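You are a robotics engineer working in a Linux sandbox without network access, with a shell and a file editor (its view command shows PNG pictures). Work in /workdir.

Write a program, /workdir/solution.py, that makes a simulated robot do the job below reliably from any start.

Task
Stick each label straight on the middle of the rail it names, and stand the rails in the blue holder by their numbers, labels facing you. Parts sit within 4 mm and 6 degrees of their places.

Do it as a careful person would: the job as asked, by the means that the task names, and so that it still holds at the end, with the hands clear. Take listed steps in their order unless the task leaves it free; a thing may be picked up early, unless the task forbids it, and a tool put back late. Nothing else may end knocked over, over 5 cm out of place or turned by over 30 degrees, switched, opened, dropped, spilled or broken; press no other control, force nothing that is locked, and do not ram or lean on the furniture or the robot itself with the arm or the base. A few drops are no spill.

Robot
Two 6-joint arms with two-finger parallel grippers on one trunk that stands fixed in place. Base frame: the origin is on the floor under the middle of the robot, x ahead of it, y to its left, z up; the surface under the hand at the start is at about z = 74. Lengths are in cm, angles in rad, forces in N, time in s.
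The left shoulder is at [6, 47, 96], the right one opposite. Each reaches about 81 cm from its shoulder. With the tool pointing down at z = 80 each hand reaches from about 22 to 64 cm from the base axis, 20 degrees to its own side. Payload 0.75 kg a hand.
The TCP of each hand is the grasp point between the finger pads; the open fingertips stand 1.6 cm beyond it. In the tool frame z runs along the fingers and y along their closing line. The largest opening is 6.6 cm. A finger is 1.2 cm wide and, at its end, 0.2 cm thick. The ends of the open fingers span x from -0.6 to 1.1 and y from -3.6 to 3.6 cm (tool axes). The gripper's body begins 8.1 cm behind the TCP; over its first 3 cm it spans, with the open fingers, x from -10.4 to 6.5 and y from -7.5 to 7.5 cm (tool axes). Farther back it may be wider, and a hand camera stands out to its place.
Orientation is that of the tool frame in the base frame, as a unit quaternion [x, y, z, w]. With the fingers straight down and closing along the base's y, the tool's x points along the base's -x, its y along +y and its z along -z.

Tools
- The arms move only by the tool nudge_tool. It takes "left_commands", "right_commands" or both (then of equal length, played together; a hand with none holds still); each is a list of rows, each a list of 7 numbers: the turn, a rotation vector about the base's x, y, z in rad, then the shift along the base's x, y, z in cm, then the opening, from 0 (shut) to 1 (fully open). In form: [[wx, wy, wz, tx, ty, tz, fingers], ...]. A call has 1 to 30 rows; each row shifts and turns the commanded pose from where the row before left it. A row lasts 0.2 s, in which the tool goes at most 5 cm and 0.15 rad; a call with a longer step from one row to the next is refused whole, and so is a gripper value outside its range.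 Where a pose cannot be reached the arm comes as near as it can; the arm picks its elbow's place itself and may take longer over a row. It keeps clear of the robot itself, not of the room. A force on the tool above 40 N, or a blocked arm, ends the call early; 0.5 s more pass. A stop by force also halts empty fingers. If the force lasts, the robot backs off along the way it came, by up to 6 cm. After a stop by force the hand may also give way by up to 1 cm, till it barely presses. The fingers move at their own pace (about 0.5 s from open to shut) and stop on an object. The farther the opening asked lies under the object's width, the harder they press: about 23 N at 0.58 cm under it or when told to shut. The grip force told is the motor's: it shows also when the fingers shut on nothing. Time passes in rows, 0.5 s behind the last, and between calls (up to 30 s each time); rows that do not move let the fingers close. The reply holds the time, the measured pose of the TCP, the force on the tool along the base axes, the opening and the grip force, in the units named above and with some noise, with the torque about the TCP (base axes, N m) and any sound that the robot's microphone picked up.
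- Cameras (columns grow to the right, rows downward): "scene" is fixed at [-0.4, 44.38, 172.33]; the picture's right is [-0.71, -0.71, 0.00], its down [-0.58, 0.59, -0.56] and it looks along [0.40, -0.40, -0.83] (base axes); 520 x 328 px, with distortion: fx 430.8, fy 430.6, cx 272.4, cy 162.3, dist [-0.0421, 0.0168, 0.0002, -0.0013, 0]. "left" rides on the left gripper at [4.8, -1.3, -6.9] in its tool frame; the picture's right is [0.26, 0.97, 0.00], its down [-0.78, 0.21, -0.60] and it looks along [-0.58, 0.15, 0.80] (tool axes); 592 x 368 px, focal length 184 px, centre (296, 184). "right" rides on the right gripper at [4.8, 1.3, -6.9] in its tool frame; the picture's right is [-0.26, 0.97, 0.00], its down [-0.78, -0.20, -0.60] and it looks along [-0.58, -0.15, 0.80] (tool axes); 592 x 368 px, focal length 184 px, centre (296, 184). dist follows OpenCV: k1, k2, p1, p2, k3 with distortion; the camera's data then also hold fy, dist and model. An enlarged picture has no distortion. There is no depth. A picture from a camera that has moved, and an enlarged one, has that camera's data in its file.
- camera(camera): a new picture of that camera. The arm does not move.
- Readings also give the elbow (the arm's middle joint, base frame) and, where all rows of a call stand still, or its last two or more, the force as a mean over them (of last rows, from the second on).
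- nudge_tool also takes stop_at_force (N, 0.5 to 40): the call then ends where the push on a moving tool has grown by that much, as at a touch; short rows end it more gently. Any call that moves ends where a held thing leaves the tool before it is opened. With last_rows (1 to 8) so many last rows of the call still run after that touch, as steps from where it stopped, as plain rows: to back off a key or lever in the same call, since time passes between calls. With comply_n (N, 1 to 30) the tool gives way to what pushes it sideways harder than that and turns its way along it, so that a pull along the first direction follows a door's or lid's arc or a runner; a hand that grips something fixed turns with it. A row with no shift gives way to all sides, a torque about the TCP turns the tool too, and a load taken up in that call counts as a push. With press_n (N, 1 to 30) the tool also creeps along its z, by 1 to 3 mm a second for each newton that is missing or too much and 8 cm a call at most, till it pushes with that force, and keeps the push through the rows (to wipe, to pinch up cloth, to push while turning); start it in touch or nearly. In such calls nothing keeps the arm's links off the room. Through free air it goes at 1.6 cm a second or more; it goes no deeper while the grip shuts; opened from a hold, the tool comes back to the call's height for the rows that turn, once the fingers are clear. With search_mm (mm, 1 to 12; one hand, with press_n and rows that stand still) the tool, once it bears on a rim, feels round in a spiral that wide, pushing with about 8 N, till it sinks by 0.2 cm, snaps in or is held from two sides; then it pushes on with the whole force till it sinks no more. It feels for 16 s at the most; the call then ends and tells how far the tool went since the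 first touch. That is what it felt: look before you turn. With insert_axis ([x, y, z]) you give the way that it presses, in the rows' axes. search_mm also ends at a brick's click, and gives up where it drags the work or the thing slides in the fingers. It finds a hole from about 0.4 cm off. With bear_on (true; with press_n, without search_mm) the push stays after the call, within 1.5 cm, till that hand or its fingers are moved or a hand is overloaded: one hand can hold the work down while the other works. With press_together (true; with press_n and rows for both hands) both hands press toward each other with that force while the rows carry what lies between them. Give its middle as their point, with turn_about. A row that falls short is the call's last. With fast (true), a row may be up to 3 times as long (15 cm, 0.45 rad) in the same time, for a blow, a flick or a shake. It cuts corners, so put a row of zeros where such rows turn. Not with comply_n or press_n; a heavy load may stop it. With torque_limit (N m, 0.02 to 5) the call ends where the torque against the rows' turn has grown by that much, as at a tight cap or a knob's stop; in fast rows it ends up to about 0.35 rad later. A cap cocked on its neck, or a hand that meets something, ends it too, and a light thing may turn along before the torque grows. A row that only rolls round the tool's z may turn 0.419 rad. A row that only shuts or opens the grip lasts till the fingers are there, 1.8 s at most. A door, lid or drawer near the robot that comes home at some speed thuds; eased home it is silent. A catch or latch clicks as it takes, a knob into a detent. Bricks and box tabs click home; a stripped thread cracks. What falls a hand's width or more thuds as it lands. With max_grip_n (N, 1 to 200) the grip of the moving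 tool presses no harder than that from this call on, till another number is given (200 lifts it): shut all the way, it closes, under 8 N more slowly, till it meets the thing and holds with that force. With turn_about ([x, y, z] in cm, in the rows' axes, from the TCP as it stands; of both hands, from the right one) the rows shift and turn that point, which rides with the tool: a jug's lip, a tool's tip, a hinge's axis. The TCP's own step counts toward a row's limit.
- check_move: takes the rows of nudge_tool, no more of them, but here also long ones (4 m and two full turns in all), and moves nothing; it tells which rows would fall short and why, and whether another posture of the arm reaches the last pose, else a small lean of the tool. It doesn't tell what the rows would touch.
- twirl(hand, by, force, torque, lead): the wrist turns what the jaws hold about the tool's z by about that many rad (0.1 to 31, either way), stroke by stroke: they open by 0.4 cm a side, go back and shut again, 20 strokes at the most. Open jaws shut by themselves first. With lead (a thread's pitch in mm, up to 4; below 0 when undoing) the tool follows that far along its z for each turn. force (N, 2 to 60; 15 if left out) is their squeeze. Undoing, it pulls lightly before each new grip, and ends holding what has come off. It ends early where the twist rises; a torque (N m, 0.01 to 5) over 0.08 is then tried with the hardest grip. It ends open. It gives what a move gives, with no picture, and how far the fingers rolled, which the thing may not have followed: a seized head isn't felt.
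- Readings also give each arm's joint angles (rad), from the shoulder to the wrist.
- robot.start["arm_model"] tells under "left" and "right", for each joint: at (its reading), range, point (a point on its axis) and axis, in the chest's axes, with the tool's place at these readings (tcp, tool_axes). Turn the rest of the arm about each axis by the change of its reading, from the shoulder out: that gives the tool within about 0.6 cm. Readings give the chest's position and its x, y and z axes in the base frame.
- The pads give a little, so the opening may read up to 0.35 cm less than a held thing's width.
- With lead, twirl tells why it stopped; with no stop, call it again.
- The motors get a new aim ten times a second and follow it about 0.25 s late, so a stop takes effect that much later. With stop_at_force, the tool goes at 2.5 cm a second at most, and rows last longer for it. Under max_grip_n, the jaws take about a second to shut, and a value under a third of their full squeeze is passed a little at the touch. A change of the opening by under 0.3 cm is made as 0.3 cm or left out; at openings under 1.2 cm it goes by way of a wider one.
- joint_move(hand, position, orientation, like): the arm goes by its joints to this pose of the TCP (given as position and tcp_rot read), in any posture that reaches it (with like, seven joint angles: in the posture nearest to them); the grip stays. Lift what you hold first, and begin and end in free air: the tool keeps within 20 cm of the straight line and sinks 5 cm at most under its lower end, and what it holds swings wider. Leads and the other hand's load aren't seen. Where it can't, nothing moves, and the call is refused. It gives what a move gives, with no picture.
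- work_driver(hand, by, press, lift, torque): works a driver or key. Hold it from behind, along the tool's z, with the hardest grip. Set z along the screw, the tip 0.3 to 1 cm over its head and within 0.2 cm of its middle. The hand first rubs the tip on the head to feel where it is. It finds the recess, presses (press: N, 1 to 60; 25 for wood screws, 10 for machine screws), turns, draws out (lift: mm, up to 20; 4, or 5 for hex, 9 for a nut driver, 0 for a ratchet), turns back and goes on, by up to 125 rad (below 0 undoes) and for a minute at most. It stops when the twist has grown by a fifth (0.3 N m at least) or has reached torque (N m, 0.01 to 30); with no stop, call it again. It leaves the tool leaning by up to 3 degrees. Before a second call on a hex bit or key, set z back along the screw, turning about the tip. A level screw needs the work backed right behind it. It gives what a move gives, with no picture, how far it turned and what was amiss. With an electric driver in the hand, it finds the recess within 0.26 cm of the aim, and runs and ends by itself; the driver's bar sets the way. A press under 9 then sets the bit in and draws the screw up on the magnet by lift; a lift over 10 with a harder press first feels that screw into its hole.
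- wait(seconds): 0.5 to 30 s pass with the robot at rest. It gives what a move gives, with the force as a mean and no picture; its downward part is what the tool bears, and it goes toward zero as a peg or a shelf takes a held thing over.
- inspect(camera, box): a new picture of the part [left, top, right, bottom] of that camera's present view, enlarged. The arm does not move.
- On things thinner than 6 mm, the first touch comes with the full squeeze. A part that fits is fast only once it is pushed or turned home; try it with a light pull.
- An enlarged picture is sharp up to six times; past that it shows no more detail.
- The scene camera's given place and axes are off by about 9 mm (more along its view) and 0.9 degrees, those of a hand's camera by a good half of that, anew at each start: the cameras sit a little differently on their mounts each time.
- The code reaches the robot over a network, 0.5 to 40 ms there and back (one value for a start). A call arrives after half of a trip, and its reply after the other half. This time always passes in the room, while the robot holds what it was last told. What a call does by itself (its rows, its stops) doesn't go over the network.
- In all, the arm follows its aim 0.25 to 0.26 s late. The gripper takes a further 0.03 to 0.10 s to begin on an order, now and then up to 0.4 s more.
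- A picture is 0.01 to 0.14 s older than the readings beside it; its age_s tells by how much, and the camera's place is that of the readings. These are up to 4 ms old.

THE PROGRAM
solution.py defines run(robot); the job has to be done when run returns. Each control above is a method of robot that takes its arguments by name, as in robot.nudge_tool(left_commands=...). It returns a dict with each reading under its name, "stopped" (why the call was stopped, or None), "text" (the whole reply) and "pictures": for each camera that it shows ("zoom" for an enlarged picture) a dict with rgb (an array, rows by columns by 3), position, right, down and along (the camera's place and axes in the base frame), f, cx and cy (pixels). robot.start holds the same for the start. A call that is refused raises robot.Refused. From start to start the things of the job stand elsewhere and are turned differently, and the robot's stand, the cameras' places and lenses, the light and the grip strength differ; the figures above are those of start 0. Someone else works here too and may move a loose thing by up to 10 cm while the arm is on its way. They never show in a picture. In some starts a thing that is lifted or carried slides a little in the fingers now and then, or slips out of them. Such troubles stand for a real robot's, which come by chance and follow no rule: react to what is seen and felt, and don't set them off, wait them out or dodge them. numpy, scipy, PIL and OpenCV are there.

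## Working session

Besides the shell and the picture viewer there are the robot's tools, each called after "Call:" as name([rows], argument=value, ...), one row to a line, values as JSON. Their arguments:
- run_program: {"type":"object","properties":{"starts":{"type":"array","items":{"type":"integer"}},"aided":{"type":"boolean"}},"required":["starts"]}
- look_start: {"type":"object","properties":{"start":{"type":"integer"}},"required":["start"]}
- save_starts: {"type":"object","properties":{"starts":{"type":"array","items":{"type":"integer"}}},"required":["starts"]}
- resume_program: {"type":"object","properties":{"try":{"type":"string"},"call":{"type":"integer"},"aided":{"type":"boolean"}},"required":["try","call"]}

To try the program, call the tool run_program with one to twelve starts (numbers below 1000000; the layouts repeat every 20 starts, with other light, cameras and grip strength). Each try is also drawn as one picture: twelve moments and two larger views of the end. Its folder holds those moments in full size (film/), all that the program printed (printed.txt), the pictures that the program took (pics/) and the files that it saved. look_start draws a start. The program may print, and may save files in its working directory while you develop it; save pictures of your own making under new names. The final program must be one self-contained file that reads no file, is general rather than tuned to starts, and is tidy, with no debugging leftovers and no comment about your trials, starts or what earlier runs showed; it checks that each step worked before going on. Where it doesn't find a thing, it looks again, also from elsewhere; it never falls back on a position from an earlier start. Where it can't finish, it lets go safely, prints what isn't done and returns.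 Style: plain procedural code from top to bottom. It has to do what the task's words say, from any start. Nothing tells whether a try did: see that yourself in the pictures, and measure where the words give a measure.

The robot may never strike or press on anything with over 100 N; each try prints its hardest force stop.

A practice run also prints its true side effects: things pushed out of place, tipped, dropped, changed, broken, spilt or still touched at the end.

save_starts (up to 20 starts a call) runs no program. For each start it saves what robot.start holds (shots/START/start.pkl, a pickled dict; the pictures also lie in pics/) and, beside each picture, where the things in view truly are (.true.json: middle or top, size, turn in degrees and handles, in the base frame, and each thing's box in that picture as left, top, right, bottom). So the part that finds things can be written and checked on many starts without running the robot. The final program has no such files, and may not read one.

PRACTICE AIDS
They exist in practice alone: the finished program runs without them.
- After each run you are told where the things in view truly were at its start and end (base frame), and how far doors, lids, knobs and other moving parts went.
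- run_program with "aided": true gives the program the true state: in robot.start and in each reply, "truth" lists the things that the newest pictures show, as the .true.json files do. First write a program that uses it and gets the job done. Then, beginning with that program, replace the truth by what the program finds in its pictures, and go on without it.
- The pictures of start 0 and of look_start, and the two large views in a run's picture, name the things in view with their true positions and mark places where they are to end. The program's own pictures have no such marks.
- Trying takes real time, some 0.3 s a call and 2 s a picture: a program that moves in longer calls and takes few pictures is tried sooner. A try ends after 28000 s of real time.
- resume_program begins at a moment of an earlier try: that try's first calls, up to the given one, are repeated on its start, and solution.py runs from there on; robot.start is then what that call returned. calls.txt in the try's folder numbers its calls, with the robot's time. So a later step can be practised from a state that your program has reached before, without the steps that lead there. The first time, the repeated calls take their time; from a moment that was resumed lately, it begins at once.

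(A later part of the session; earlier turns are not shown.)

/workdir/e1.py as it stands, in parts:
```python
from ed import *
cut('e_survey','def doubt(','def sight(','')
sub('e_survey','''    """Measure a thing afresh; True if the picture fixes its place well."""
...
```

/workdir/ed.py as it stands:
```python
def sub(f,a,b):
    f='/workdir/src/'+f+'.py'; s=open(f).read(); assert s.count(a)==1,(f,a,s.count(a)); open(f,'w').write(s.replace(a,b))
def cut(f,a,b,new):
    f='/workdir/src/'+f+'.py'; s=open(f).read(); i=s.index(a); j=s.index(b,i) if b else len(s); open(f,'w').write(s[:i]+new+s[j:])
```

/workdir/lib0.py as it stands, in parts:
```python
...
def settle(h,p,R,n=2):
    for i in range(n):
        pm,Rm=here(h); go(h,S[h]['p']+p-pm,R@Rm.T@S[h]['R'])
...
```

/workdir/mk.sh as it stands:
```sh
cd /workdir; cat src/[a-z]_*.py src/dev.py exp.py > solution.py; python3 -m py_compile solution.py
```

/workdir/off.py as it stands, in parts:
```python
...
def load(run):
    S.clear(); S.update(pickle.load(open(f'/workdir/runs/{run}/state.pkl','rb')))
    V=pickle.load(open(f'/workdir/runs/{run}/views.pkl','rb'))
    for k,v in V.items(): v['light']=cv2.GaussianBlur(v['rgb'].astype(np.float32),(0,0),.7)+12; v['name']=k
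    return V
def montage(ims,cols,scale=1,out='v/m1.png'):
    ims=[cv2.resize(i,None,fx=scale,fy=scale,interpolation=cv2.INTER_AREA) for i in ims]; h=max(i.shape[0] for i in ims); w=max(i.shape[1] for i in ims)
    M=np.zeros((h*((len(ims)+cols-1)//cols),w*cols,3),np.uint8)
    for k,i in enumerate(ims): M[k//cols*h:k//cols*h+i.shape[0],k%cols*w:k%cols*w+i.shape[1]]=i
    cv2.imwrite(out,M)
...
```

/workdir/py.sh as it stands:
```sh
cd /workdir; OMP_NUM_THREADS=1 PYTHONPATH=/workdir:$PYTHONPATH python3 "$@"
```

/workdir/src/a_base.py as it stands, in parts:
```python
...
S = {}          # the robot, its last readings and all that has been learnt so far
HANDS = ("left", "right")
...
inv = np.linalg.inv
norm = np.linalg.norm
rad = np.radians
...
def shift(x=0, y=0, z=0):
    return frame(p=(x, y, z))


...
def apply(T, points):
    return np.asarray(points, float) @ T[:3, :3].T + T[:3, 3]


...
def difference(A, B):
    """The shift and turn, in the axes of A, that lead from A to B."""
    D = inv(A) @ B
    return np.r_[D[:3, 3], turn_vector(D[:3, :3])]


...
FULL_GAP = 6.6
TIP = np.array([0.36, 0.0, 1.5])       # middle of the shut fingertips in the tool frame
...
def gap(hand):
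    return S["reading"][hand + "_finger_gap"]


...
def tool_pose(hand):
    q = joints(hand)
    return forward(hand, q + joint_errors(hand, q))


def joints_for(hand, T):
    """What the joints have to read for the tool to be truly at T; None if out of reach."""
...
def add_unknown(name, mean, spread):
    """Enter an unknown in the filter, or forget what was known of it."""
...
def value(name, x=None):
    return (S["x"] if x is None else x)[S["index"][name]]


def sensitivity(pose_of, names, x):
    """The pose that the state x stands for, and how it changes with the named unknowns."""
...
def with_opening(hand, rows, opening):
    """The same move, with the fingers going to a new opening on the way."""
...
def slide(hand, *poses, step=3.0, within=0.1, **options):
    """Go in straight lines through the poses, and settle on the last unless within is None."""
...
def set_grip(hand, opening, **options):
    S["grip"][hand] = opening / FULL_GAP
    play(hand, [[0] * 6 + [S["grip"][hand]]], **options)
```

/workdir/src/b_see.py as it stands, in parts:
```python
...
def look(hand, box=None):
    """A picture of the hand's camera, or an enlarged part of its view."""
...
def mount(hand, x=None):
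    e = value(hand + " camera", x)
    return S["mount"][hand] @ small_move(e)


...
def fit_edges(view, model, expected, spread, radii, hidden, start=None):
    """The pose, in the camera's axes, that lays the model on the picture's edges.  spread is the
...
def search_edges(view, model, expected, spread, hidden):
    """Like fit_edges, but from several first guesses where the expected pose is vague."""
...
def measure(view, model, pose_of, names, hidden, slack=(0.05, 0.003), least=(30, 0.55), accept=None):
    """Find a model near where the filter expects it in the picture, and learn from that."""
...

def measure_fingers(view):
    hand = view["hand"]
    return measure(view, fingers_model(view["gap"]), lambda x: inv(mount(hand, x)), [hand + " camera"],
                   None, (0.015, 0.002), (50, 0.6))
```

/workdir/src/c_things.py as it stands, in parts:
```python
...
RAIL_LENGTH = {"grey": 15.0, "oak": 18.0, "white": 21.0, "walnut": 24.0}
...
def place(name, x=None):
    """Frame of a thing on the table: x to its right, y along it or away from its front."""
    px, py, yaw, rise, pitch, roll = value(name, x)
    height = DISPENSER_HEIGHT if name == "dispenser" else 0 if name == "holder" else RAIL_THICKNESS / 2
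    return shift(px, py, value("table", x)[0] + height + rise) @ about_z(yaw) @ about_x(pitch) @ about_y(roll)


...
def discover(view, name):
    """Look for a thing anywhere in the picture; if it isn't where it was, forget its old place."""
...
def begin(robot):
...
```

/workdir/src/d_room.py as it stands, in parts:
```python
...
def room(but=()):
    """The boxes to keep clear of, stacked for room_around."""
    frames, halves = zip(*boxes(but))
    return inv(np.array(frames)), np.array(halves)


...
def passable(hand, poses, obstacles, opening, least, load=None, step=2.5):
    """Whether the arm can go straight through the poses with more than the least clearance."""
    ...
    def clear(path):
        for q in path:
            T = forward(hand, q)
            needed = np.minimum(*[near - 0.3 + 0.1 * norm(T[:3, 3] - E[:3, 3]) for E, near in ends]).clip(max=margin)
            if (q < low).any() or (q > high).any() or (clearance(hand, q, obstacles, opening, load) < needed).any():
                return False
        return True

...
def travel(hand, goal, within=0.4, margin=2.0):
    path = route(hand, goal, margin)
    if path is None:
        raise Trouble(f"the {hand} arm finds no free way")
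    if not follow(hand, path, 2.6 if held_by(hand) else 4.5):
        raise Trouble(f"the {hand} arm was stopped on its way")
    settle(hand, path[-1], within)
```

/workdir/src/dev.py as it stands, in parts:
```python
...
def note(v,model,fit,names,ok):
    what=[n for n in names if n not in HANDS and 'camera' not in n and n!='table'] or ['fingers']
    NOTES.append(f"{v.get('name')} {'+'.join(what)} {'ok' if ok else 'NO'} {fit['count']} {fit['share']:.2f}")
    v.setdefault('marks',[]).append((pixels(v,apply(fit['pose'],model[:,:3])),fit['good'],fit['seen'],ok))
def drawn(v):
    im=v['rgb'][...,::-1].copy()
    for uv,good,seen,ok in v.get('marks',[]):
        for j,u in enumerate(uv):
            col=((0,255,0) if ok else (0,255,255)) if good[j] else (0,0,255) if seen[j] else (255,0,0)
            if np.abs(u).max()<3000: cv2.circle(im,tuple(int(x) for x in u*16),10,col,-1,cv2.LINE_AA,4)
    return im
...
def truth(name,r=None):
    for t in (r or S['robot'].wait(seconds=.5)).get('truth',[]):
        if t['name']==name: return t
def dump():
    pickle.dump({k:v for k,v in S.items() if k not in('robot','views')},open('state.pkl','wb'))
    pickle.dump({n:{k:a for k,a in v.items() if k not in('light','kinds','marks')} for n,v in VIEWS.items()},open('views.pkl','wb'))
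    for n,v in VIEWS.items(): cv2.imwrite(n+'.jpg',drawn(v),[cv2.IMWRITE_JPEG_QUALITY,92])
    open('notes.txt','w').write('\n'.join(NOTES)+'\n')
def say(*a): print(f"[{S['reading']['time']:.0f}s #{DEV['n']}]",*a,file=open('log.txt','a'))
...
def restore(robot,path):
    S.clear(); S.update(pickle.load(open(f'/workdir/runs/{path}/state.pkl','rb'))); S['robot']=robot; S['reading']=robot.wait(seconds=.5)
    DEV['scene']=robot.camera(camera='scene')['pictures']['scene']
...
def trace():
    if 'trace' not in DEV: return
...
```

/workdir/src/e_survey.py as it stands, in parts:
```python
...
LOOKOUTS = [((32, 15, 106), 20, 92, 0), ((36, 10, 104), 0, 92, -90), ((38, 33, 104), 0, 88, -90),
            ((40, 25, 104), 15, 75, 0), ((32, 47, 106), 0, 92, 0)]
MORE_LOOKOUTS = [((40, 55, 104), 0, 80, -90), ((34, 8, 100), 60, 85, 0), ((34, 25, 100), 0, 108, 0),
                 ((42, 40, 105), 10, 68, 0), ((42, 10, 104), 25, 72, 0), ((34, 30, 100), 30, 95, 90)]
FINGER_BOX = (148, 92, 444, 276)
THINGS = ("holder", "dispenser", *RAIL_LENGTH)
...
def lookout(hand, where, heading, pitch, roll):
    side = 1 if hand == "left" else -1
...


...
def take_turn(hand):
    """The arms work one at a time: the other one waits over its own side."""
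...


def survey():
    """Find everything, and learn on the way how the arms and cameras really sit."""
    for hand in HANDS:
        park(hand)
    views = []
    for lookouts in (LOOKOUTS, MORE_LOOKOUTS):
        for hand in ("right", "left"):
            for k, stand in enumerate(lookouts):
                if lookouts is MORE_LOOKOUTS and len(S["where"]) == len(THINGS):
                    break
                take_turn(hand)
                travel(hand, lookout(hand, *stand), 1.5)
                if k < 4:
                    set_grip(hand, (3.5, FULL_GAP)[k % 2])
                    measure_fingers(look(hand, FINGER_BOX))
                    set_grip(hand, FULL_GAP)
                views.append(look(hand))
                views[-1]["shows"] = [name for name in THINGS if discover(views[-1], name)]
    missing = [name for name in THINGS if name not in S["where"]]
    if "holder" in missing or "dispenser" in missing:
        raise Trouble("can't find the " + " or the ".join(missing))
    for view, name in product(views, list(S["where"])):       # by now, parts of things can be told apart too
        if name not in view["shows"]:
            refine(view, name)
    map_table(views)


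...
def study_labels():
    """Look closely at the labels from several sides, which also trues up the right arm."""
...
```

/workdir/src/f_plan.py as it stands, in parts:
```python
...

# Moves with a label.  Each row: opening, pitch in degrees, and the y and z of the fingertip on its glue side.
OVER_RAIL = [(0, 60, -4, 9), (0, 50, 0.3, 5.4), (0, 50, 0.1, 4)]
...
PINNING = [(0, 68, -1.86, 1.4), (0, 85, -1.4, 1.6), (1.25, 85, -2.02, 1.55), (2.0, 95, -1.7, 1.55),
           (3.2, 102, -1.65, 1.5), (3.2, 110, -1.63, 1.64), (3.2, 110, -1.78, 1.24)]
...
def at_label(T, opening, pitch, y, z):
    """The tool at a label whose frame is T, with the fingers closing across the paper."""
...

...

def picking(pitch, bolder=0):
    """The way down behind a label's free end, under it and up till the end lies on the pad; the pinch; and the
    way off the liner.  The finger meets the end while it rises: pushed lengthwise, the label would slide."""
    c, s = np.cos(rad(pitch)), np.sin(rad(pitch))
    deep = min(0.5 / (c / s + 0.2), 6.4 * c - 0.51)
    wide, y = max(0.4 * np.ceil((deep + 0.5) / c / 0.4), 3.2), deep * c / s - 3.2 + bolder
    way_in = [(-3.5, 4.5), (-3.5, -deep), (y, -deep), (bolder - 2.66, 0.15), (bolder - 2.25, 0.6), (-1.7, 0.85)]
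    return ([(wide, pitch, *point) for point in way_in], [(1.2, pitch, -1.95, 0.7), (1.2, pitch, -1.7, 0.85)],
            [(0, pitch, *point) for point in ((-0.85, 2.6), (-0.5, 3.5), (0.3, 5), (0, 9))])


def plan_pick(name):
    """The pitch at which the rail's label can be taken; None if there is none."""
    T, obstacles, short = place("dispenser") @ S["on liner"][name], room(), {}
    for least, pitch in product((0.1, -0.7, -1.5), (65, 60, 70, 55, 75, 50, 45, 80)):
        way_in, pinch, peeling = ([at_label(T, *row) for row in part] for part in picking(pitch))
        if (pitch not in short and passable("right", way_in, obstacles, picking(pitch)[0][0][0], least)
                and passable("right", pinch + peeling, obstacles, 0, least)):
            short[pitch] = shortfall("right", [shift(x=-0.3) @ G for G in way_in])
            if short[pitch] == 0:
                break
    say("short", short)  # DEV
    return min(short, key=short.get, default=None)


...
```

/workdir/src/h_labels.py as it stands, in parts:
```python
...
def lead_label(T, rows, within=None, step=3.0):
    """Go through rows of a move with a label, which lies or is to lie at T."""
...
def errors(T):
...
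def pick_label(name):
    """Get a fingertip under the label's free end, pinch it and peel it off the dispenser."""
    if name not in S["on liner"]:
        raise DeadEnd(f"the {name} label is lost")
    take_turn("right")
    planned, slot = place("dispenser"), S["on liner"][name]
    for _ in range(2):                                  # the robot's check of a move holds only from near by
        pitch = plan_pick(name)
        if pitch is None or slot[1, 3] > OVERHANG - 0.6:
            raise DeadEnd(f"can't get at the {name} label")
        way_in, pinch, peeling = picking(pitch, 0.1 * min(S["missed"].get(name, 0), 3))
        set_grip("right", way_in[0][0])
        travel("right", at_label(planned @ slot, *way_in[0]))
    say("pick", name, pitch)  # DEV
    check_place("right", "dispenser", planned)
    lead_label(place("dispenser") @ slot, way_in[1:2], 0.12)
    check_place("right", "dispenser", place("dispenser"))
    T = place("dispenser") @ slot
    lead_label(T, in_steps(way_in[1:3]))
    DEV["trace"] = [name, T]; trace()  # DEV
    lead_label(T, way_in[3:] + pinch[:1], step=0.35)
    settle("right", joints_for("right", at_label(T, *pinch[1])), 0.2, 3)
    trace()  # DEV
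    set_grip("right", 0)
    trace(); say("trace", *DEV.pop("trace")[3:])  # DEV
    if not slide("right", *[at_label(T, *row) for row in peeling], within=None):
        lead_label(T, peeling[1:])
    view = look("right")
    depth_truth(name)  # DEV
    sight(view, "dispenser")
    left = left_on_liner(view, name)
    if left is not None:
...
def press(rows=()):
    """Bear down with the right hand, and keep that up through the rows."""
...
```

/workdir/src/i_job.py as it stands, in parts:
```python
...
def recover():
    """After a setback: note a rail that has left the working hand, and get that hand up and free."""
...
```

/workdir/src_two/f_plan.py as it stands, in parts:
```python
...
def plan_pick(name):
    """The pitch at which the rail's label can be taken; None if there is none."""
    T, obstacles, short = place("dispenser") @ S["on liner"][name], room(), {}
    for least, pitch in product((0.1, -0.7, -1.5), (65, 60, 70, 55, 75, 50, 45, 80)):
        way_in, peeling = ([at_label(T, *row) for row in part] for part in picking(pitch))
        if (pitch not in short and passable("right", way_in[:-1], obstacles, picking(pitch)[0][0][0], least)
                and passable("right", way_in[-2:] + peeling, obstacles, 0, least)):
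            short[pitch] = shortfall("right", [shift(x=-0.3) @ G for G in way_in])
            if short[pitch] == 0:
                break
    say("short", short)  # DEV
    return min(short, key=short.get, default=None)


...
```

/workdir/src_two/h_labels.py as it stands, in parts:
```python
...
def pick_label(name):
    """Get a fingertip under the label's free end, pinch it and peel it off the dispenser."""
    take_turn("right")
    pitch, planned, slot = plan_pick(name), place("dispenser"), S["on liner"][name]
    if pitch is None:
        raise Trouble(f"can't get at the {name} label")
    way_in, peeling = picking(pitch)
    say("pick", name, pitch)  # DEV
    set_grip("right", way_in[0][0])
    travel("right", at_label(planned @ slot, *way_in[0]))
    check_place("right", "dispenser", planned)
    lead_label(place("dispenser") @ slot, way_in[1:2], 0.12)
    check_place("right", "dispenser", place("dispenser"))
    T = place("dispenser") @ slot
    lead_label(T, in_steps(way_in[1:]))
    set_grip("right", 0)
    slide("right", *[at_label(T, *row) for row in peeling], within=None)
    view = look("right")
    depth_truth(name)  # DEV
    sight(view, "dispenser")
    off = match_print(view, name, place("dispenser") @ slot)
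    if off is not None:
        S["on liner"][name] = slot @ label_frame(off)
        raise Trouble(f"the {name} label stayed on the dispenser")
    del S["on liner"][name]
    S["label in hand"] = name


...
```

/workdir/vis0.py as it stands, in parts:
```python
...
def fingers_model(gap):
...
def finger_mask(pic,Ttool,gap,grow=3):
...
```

View /workdir/v/m1.png

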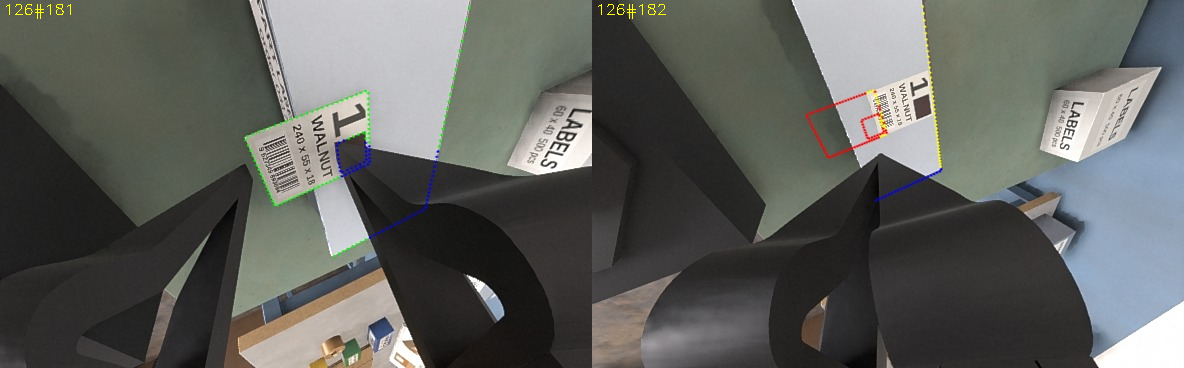

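```bash
cd /workdir && cat > exp.py <<'EOF'
def lab(T,n):
    t=truth('walnut rail label'); d=truth('part label dispenser')
    say(n,'tip',apply(inv(T)@tool_pose('right'),TIP).round(2),'label',t and (apply(inv(T),t['centre']).round(2),t['yaw'],t['tilt']),d and d['centre'],S['reading']['right_ft_force'],S['reading']['stopped'])
def run(robot):
    restore(robot,'075_start126')
    for h in HANDS: S['grip'][h]=gap(h)/FULL_GAP; S['lead'][h]=np.zeros(6)
    S['working']='right'
    name='walnut'; slot=S['on liner'][name]; D=place('dispenser'); T=D@slot
    say(errors(slot))
    set_grip('right',0)
    pitch=next(p for p in (90,80,100,70,60,50) if passable('right',[at_label(T,0,p,1,3),at_label(T,0,p,1,0.5),at_label(T,0,p,1-slot[1,3],.5)],room(['dispenser']),0,0.2))
    say('pitch',pitch)
    travel('right',at_label(T,0,pitch,1,4)); lab(D,'over')
    lead_label(T,[(0,pitch,1,z) for z in (1.2,.7,.3)]); lab(D,'near')
    way=-D[:3,1]*slot[1,3]; n=20
    press([[0,0,0,*(way/n),0]]*n); lab(D,'dragged'); look('right')
    slide('right',shift(z=3)@tool_pose('right'),within=None); lab(D,'up'); look('right')
    dump()
EOF
bash mk.sh
```

```text
(no output)
```

Call:
resume_program(try="075_start126", call=927, aided=true)

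```text
start 126: the program ran to its end; ended at 1000 s after 19 calls; force stops 0; side effects: none; picture: runs/076_start126/film.png
truly, at the start (base frame, cm): walnut rail middle [36.2, 4.8, 74.9], turned -90.0 degrees; walnut rail label middle [29.6, -52.8, 81.6], turned -85.0 degrees; white rail middle [36.4, 28.5, 74.9], turned -61.0 degrees; white rail label middle [28.5, -40.8, 81.6], turned -85.0 degrees; oak rail middle [37.9, 14.4, 74.9], turned -82.0 degrees; oak rail label middle [30.2, -58.8, 81.6], turned -85.0 degrees; grey rail middle [29.2, -8.7, 74.9], turned -91.0 degrees; grey rail label middle [29.1, -46.8, 81.6], turned -85.0 degrees; labelling leaflet middle [64.7, -21.1, 87.3], turned -89.0 degrees; ribbon box middle [75.0, 24.0, 76.5], turned -100.0 degrees
truly, at the end (base frame, cm): walnut rail middle [28.0, -18.4, 74.9], turned 165.0 degrees; walnut rail label middle [34.8, -52.6, 81.5], turned -85.0 degrees; white rail middle [42.0, -14.5, 85.3], turned 90.0 degrees; white rail label middle [41.1, -14.5, 85.4], turned -90.0 degrees; oak rail middle [42.0, -21.7, 83.8], turned -90.0 degrees; oak rail label middle [41.1, -21.6, 83.9], turned -90.0 degrees; grey rail middle [42.0, -28.9, 82.3], turned -90.0 degrees; grey rail label middle [41.1, -28.9, 82.3], turned -90.0 degrees; part label dispenser middle [33.4, -49.5, 77.7], turned -85.0 degrees; label roll box middle [73.0, -64.0, 77.5], turned -85.0 degrees
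```

```bash
cd /workdir; cat runs/076_start126/log.txt | cut -c1-220
```

```text
[978s #0] [3.125 5.087 0.013]
[979s #0] pitch 90
[983s #0] over tip [3.16 5.95 4.13] label (array([ 3.68,  5.02, -0.21]), -85.0, 1) [33.4, -49.5, 77.7] [-2.8, -0.2, 0.3] None
[987s #0] near tip [3.08 6.03 0.17] label (array([ 3.68,  5.02, -0.31]), -85.0, 0) [33.4, -49.5, 77.7] [0.6, -0.6, 2.7] None
[995s #0] dab [ 31.52 -52.51  83.31] [9.2, 0.5, 6.8] gap 0.0 17.9  
[995s #0] dragged tip [2.96 1.78 0.  ] label (array([ 3.68,  5.02, -0.31]), -85.0, 0) [33.4, -49.5, 77.7] [9.2, 0.5, 6.8] None
[998s #1] up tip [3.08 0.8  2.74] label (array([ 3.68,  5.02, -0.31]), -85.0, 0) [33.4, -49.5, 77.7] [-1.1, -0.3, -4.6] None
```

```bash
cd /workdir && cat > exp.py <<'EOF'
def lab(T,n):
    t=truth('walnut rail label')
    say(n,'tip',apply(inv(T)@tool_pose('right'),TIP).round(2),'label',t and (apply(inv(T),t['centre']).round(2),t['yaw'],t['tilt'],t['foot_top_z']),S['reading']['right_ft_force'],S['reading']['stopped'])
def run(robot):
    restore(robot,'075_start126')
    for h in HANDS: S['grip'][h]=gap(h)/FULL_GAP; S['lead'][h]=np.zeros(6)
    S['working']='right'
    name='walnut'; slot=S['on liner'][name]; D=place('dispenser'); T=D@slot
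    set_grip('right',0)
    pitch=90
    travel('right',at_label(T,0,pitch,1,4)); lab(D,'over')
    for z in (.45,.35,.25,.15,.05,-.05,-.15):
        lead_label(T,[(0,pitch,3.2,1.2),(0,pitch,3.0,z+.3)])
        for y in (2,0.5,-1):
            lead_label(T,[(0,pitch,y,z)],step=.35); lab(D,f'{z}')
        slide('right',shift(z=1.2)@tool_pose('right'),within=None)
    look('right')
    dump()
EOF
bash mk.sh
```

```text
(no output)
```

Call:
resume_program(try="075_start126", call=927, aided=true)

```text
start 126: the program ran to its end; ended at 1054 s after 69 calls; force stops 0; side effects: none; picture: runs/077_start126/film.png
truly, at the start (base frame, cm): walnut rail middle [36.2, 4.8, 74.9], turned -90.0 degrees; walnut rail label middle [29.6, -52.8, 81.6], turned -85.0 degrees; white rail middle [36.4, 28.5, 74.9], turned -61.0 degrees; white rail label middle [28.5, -40.8, 81.6], turned -85.0 degrees; oak rail middle [37.9, 14.4, 74.9], turned -82.0 degrees; oak rail label middle [30.2, -58.8, 81.6], turned -85.0 degrees; grey rail middle [29.2, -8.7, 74.9], turned -91.0 degrees; grey rail label middle [29.1, -46.8, 81.6], turned -85.0 degrees; labelling leaflet middle [64.7, -21.1, 87.3], turned -89.0 degrees; ribbon box middle [75.0, 24.0, 76.5], turned -100.0 degrees
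truly, at the end (base frame, cm): walnut rail middle [28.0, -18.4, 74.9], turned 165.0 degrees; walnut rail label middle [34.8, -52.6, 81.5], turned -85.0 degrees; white rail middle [42.0, -14.5, 85.3], turned 90.0 degrees; white rail label middle [41.1, -14.5, 85.4], turned -90.0 degrees; oak rail middle [42.0, -21.7, 83.8], turned -90.0 degrees; oak rail label middle [41.1, -21.6, 83.9], turned -90.0 degrees; grey rail middle [42.0, -28.9, 82.3], turned -90.0 degrees; grey rail label middle [41.1, -28.9, 82.3], turned -90.0 degrees; part label dispenser middle [33.4, -49.5, 77.7], turned -85.0 degrees; label roll box middle [73.0, -64.0, 77.5], turned -85.0 degrees; labelling leaflet middle [64.7, -21.1, 87.3], turned -89.0 degrees
```

```bash
cd /workdir; cat runs/077_start126/log.txt | cut -c1-220
```

```text
[983s #0] over tip [3.16 5.95 4.13] label (array([ 3.68,  5.02, -0.21]), -85.0, 1, [81.5, 81.6]) [-2.8, -0.2, 0.3] None
[987s #0] 0.45 tip [3.27 7.25 0.48] label (array([ 3.68,  5.02, -0.21]), -85.0, 1, [81.5, 81.6]) [6.5, -0.6, -1.7] None
[989s #0] 0.45 tip [3.19 5.63 0.62] label (array([ 3.68,  5.02, -0.21]), -85.0, 1, [81.5, 81.6]) [6.9, -1.2, -2.1] None
[992s #0] 0.45 tip [3.26 4.09 0.66] label (array([ 3.68,  5.02, -0.21]), -85.0, 1, [81.5, 81.6]) [5.9, -0.8, -2.4] None
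[996s #0] 0.35 tip [3.07 7.34 0.48] label (array([ 3.68,  5.02, -0.21]), -85.0, 1, [81.5, 81.6]) [6.0, -0.7, -2.0] None
[999s #0] 0.35 tip [3.21 5.82 0.4 ] label (array([ 3.68,  5.02, -0.21]), -85.0, 1, [81.5, 81.6]) [5.6, -1.0, -2.6] None
[1002s #0] 0.35 tip [3.16 4.21 0.48] label (array([ 3.68,  5.02, -0.21]), -85.0, 1, [81.5, 81.6]) [6.8, -1.3, -1.3] None
[1006s #0] 0.25 tip [3.07 7.07 0.27] label (array([ 3.68,  5.02, -0.21]), -85.0, 1, [81.5, 81.6]) [5.9, 0.3, -2.1] None
[1009s #0] 0.25 tip [3.01 5.76 0.44] label (array([ 3.68,  5.02, -0.21]), -85.0, 1, [81.5, 81.6]) [6.7, -0.2, -1.2] None
[1012s #0] 0.25 tip [3.03 4.28 0.28] label (array([ 3.68,  5.02, -0.21]), -85.0, 1, [81.5, 81.6]) [6.2, -0.6, -1.8] None
[1016s #0] 0.15 tip [3.07 7.19 0.16] label (array([ 3.68,  5.02, -0.21]), -85.0, 1, [81.5, 81.6]) [6.7, -0.7, -2.3] None
[1019s #0] 0.15 tip [3.1  5.64 0.21] label (array([ 3.68,  5.02, -0.21]), -85.0, 1, [81.5, 81.6]) [5.8, -1.4, -1.9] None
[1021s #0] 0.15 tip [3.21 4.41 0.25] label (array([ 3.68,  5.02, -0.21]), -85.0, 1, [81.5, 81.6]) [5.4, -0.7, -1.2] None
[1026s #0] 0.05 tip [3.09 7.35 0.13] label (array([ 3.68,  5.02, -0.31]), -85.0, 0, [81.5, 81.6]) [6.9, -1.0, -1.5] None
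[1029s #0] 0.05 tip [2.98 5.9  0.09] label (array([ 3.68,  5.02, -0.31]), -85.0, 0, [81.5, 81.6]) [4.6, -0.3, -1.0] None
[1032s #0] 0.05 tip [3.19 4.11 0.07] label (array([ 3.68,  5.02, -0.31]), -85.0, 0, [81.5, 81.6]) [6.7, -0.1, 0.3] None
[1036s #0] -0.05 tip [3.04 7.46 0.1 ] label (array([ 3.68,  5.02, -0.31]), -85.0, 0, [81.5, 81.6]) [7.1, -1.5, -1.0] None
[1039s #0] -0.05 tip [3.17 5.77 0.08] label (array([ 3.68,  5.02, -0.31]), -85.0, 0, [81.5, 81.6]) [7.1, -1.2, 0.4] None
[1042s #0] -0.05 tip [3.23 4.12 0.07] label (array([ 3.68,  5.02, -0.31]), -85.0, 0, [81.5, 81.6]) [5.5, -0.3, -2.3] None
[1046s #0] -0.15 tip [2.99 7.56 0.14] label (array([ 3.68,  5.02, -0.31]), -85.0, 0, [81.5, 81.6]) [8.3, -0.5, 3.1] None
[1049s #0] -0.15 tip [3.27 5.9  0.09] label (array([ 3.68,  5.02, -0.31]), -85.0, 0, [81.5, 81.6]) [6.8, -0.1, 1.7] None
[1052s #0] -0.15 tip [3.28 3.84 0.08] label (array([ 3.68,  5.02, -0.31]), -85.0, 0, [81.5, 81.6]) [7.2, -0.2, 1.0] None
```

```bash
cd /workdir && grep -c trace runs/0[5-7]*/log.txt | grep -v ":0" | awk -F'[/_:]' '{s[$2]+=$5} END{for(k in s) printf "%s:%s ",k,s[k]}'; echo; for r in 066 067 068 069 070 071; do echo == $r; grep -h trace runs/$r*/log.txt | cut -d']' -f2 | awk '{n=split($NF,a,/[|,]/); if (a[3]>14 || a[4]<3) print}' | cut -c7-200; done
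```

```text
070:36 072:26 074:5 075:4 
== 066
== 067
== 068
== 069
== 070
 25,-97|0,3,2 62,31|1,14,15 61,38|1,15,16 46,30|0,12,13 43,30|4,0,0 46,34|4,0,0 30,25|4,0,0 23,29|4,0,0 45,27|4,0,0 40,36|4,0,0
 22,-73|0,0,0 50,27|1,10,2 59,46|1,10,0 35,23|2,3,4 37,39|3,6,6 42,20|2,5,5 31,26|2,3,3 25,22|2,0,1 39,29|2,0,1
 27,-59|0,0,0 33,16|1,5,0 32,32|1,7,0 23,18|3,0,0 43,35|3,0,0 32,15|3,0,0 30,15|3,0,0 32,30|3,0,0
 37,-60|0,0,0 48,17|0,4,4 55,26|0,5,1 44,29|0,4,5 35,13|0,1,1 53,32|0,0,0 47,28|0,0,0 50,29|0,0,0
 53,-97|0,0,0 58,-13|0,6,7 65,14|1,9,10 65,26|2,9,9 59,27|11,0,1 60,35|11,0,1 55,37|11,0,1 67,32|11,0,1
 19,-113|0,0,0 48,14|2,10,0 63,37|8,0,0 46,18|8,0,0 25,20|8,0,0 40,27|8,0,0 30,22|8,0,0 45,35|8,0,0 23,21|8,0,0 29,37|8,0,0 21,25|8,0,0 34,24|8,0,0 30,46|8,0,0 33,33|8,0,0 43,37|8,0,0
 15,-135|0,0,0 44,15|1,12,13 68,33|2,15,17 49,35|-1,15,13 48,19|0,14,12 42,28|13,0,0 40,22|13,0,0 55,40|13,0,0 36,34|13,0,0 41,27|13,0,0 44,27|13,0,0 43,40|13,0,0 41,27|13,0,0 52,32|13,0,0 55,43
 27,-99|0,0,0 45,12|2,7,7 45,36|2,8,8 39,12|2,4,4 41,27|2,6,6 39,26|2,5,5 42,35|2,7,7 36,26|2,4,4 40,27|4,0,0
== 071grep: runs/066*/log.txt: No such file or directory
```

```bash
cd /workdir && ls runs | tail -75 | awk -F_ '{a[$1]=a[$1]" "substr($2,6)} END{for(k in a) print k,a[k]}' | sort; python3 - <<'EOF'
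import glob,re
for d in sorted(glob.glob('runs/06*')+glob.glob('runs/07[3-5]*')):
    try: L=open(d+'/log.txt').read().split('\n')
    except: continue
    z=[float(re.findall(r'-?\d+\.?\d*',l.split('] at')[1])[2]) for l in L if '] at [' in l]
    if z: print(d[5:8],d[14:],' | '.join(' '.join('%d'%round(100*v) for v in z[k:k+2]) for k in range(0,len(z),4)))
EOF
```

```text
046  0
047  77
048  75
049  75
050  75
051  75
052  78 79 81 91
053  111 98 99
054  98
055  98
056  98
057  120 121 122 123 124 125
058  123
059  123
060  123
061  123
062  123
063  123
064  98
065  121 123 124 125
066  121
067  121
068  120 121 124
069  120 121 124 126 127 128 129 131
070  120 124 126 127 128 140 144 145 146 150
071  120
072  120 124 126 127 128 131 140 145
073  120 121 126 127 129 131
074  126
075  126
076  126
077  126
064 98 11 13
065 121 0 0 | -3 -3 | -3 3
065 123 5 -2 | 10 6 | 9 3 | 8 7
065 124 -3 1 | 1 3 | 5 4 | 0 6
065 125 9 9 | 4 7 | 1 9 | 7 11
069 120 -1 4 | 3 3 | 7 9
069 121 -2 0 | -3 -3
069 124 1 5 | -4 5 | 2 7 | 1 6
069 126 4 14 | 10 6 | 22 22 | 23 23
069 127 51 59 | 37 37 | 31 37 | 35 41
069 128 6 6 | 7 7 | 8 4 | 10 8
069 129 3 5 | 5 4 | 5 8 | 9 6
069 131 1 -1 | 0 1 | 2 2
074 126 13 11 | 13 13 | 8 6
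075 126 9 5 | 8 3 | 3 3
```

```bash
cd /workdir && cat > an37.py <<'EOF'
from off import *
import off
for run in sys.argv[1:]:
    V=load(run); print(run,'mount',value('right camera').round(3),np.sqrt(np.diag(S['P']))[S['index']['right camera']].round(3)[:3],'table',value('table').round(2))
    ims=[]
    for k,v in V.items():
        if v['hand']=='right' and v['f']>300 and int(k)<12:
            exp=inv(mount('right')); m=fingers_model(v['gap'])
            fit=search_edges(v,m,exp,np.diag(np.square([.2,.2,.4,.004,.004,.004])),None)
            print('  ',k,v['gap'],difference(exp,fit['pose']).round(3),fit['count'],round(fit['share'],2))
            note(v,m,fit,[],True); ims.append(drawn(v))
    if run==sys.argv[1]: montage(ims[:2],2)
EOF
bash py.sh an37.py 072_start127 072_start128
```

```text
072_start127 mount [ 0.12   0.459  0.149  0.009  0.013 -0.008] [0.018 0.013 0.026] table [73.58]
   001 3.5 [-0.153 -0.162  0.511 -0.     0.001 -0.009] 74 0.88
   003 6.6 [-0.149 -0.159  0.494 -0.001  0.001 -0.012] 80 0.96
   005 3.5 [ 0.042  0.014 -0.107  0.002  0.     0.004] 69 0.82
   007 6.6 [-0.145 -0.159  0.486 -0.002  0.001 -0.012] 82 0.99
072_start128 mount [-0.066 -0.082  0.964 -0.012  0.001  0.011] [0.015 0.01  0.013] table [74.27]
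   001 3.5 [-0.013 -0.003  0.019 -0.    -0.003 -0.001] 80 0.95
   003 6.59 [-0.001 -0.001 -0.001 -0.001 -0.001 -0.   ] 63 0.85
   005 3.5 [-0.016 -0.003  0.024 -0.    -0.002 -0.001] 82 0.98
   007 6.59 [-0.     0.002 -0.005 -0.    -0.001  0.   ] 74 1.0
```

View /workdir/v/m1.png

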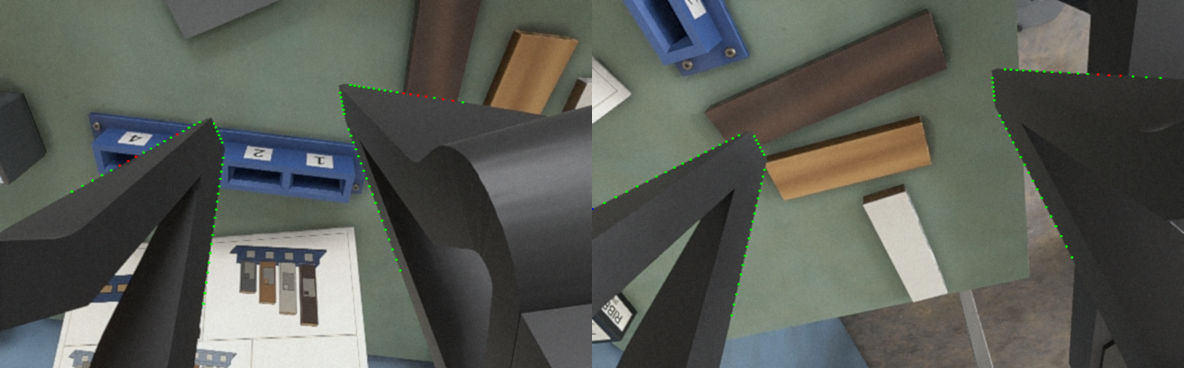

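```bash
cd /workdir && cat > e2.py <<'EOF'
from ed import *
cut('b_see','def measure_fingers',None,'''def measure_fingers(hand, views):
    """Learn how the camera sits, from the pose at which it finds the fingers best in all the pictures."""
    def pose_of(x):
        return inv(mount(hand, x))

    def fits_near(T):
        spread = np.diag(np.repeat((0.03, 0.003), 3) ** 2)
        return [fit_edges(view, fingers_model(view["gap"]), T, spread, (3, 2), None) for view in views]

    expected, H = sensitivity(pose_of, [hand + " camera"], S["x"])
    found = [search_edges(view, fingers_model(view["gap"]), expected, H @ S["P"] @ H.T, None)["pose"] for view in views]
    best = max(found, key=lambda T: sum(fit["count"] for fit in fits_near(T)))
    add_unknown(hand + " camera", difference(S["mount"][hand], inv(best)), np.repeat((0.05, 0.005), 3))
    return sum(measure(view, fingers_model(view["gap"]), pose_of, [hand + " camera"], None, (0.015, 0.002), (50, 0.7))
               for view in views) > 1
''')
EOF
python3 e2.py; cat > an38.py <<'EOF'
from off import *
import off
from multiprocessing import Pool
def f(d):
    run=d[5:]; 
    try: V=load(run)
    except: return ''
    out=run
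    for h in HANDS:
        old=value(h+' camera').copy(); add_unknown(h + " camera", np.zeros(6), [0.3, 0.3, 0.7, 0.008, 0.008, 0.008])
        vs=[v for k,v in V.items() if v['hand']==h and v['f']>300][:4]; NOTES.clear(); t=time.time()
        ok=measure_fingers(h,vs); d=(value(h+' camera')-old)[:3]; sh=[n.split()[-1] for n in NOTES]
        if norm(d)>.06 or not ok or sorted(sh)[1]<'0.85': out+=f" {h} {ok} {d.round(2)} {sh} {time.time()-t:.1f}s"
    return out if out!=run else ''
if __name__=='__main__':
    cv2.setNumThreads(0); ds=[d for p in sys.argv[1:] for d in sorted(glob.glob(f'runs/{p}*'))]; print(len(ds))
    with Pool() as p: print('\n'.join(s for s in p.map(f,ds,1) if s))
EOF
bash py.sh an38.py 052 053 057 069 070 072
```

```text
39
069_start126 right True [ 0.06 -0.01 -0.01] ['0.81', '0.86', '0.94', '0.91'] 0.7s
069_start127 right True [ 0.09  0.08 -0.37] ['0.87', '0.95', '0.92', '0.93'] 0.5s
069_start129 right True [-0.04  0.05 -0.02] ['0.98', '0.96', '0.93', '0.94'] 0.2s
069_start131 right True [ 0.03  0.05 -0.04] ['0.98', '0.90', '0.94', '0.96'] 0.1s
070_start120 left True [-0.03 -0.06  0.02] ['0.85', '0.86', '0.94', '0.99'] 0.6s
070_start127 right True [ 0.22  0.13 -0.52] ['0.90', '0.93', '0.88', '0.99'] 0.5s
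070_start144 left True [-0.28  0.13 -0.41] ['1.00', '0.95', '0.92', '0.99'] 0.3s
070_start145 right True [ 0.01  0.03 -0.01] ['0.81', '0.83', '0.92', '1.00'] 0.6s
072_start127 right True [ 0.23  0.12 -0.5 ] ['0.87', '0.96', '0.80', '0.99'] 0.6s
072_start145 right True [ 0.03  0.03 -0.01] ['0.81', '0.83', '0.90', '1.00'] 0.6s
```

```bash
cd /workdir && cat > e2.py <<'EOF'
from ed import *
sub('b_see','''    return sum(measure(view, fingers_model(view["gap"]), pose_of, [hand + " camera"], None, (0.015, 0.002), (50, 0.7))
               for view in views) > 1
''','''    for view in views:
        measure(view, fingers_model(view["gap"]), pose_of, [hand + " camera"], None, (0.015, 0.002), (50, 0.7))
''')
cut('e_survey','''    views = []
    for lookouts in''','    missing = [','''    views = []
    for hand in ("right", "left"):
        take_turn(hand)
        close_ups = []
        for k, stand in enumerate(LOOKOUTS):
            travel(hand, lookout(hand, *stand), 1.5)
            set_grip(hand, (FULL_GAP, 3.5)[k % 2])
            close_ups.append(look(hand, FINGER_BOX))
            set_grip(hand, FULL_GAP)
            views.append(look(hand))
        measure_fingers(hand, close_ups)
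    for view in views:
        view["hidden"] = finger_mask(view)
        view["shows"] = [name for name in THINGS if discover(view, name)]
    for hand, stand in product(HANDS, MORE_LOOKOUTS):
        if len(S["where"]) < len(THINGS):
            take_turn(hand)
            travel(hand, lookout(hand, *stand), 1.5)
            views.append(look(hand))
            views[-1]["shows"] = [name for name in THINGS if discover(views[-1], name)]
''')
sub('e_survey','product(HANDS, MORE_LOOKOUTS)','product(("right", "left"), MORE_LOOKOUTS)')
cut('f_plan','def picking','def plan_pick','''def picking(pitch, bolder=0):
    """The way down behind a label's free end, under it and up till the end lies on the pad; and the way off
    the liner.  The finger meets the end while it rises: pushed lengthwise, the label would slide.  The rest
    of the bend is left to the closing fingers, so that it can't spring away."""
    c, s = np.cos(rad(pitch)), np.sin(rad(pitch))
    wide = max(0.4 * np.ceil(2 * FREE_END * np.sin(rad(pitch) - FIRST_BEND) / 0.4), 2.0)
    deep = min(0.56 / (c / s + 0.2), wide * c - 0.13)
    way_in = [(-3.5, 4.5), (-3.45, 0.15 - deep), (deep * c / s - 3.2 + bolder, -deep),
              (FREE_END * (1 - np.cos(FIRST_BEND)) - 3 + 0.5 * c + bolder, FREE_END * np.sin(FIRST_BEND) - 0.5 * s)]
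    return ([(wide, pitch, *point) for point in way_in],
            [(0, pitch, *point) for point in ((-0.85, 2.6), (-0.5, 3.5), (0.3, 5), (0, 9))])


''')
sub('f_plan','''# Moves with a label.''','''FREE_END, FIRST_BEND = 2.0, rad(26)     # the part of a label that is bent up to pinch it, and how far at first

# Moves with a label.''')
sub('f_plan','way_in, pinch, peeling = ([at_label','way_in, peeling = ([at_label')
sub('f_plan','pinch + peeling','peeling')
sub('h_labels','way_in, pinch, peeling = picking','way_in, peeling = picking')
sub('h_labels','''    lead_label(T, way_in[3:] + pinch[:1], step=0.35)
    settle("right", joints_for("right", at_label(T, *pinch[1])), 0.2, 3)
    trace()  # DEV
''','''    lead_label(T, way_in[3:], step=0.4)
''')
EOF
python3 e2.py; cat > exp_pick.py <<'EOF'
def dispose(T,pitch):
    lead_label(T,[(0,pitch,0,7),(0,pitch,-0.5,4.5),(0,pitch,-1.9,2.5),(0,max(pitch,70),-2,1.3),PINNING[1]]); set_grip('right',1.25); lead_label(T,PINNING[-2:])
    S['label in hand']=None
    press(with_opening("right", [[0, 0, 0, *(tool_pose("right")[:3, 1] * -1.6), 0]], 6.4))
    slide("right", shift(z=5) @ tool_pose("right"), within=None)
def test(robot):
    begin(robot); survey(); study_labels()
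    for k,name in enumerate(RAIL_LENGTH):
        for rep in range(3):
            x=S['on liner'][name][0,3]
            try: pick_label(name)
            except Trouble as e: say('SETBACK',e); recover(); continue
            if k<3:
                try: dispose(place('dispenser')@shift(x,4.5),np.degrees(np.arcsin(-tool_pose('right')[2,2])))
                except Trouble as e: say('SETBACK dispose',e); return
            break
def run(robot):
    try: test(robot)
    except Exception:
        import traceback; t=traceback.format_exc(); open('crash.txt','w').write(t); say('SETBACK CRASH',t.strip().split('\n')[-1])
    dump()
EOF
cp exp_pick.py exp.py; bash mk.sh
```

```text
(no output)
```

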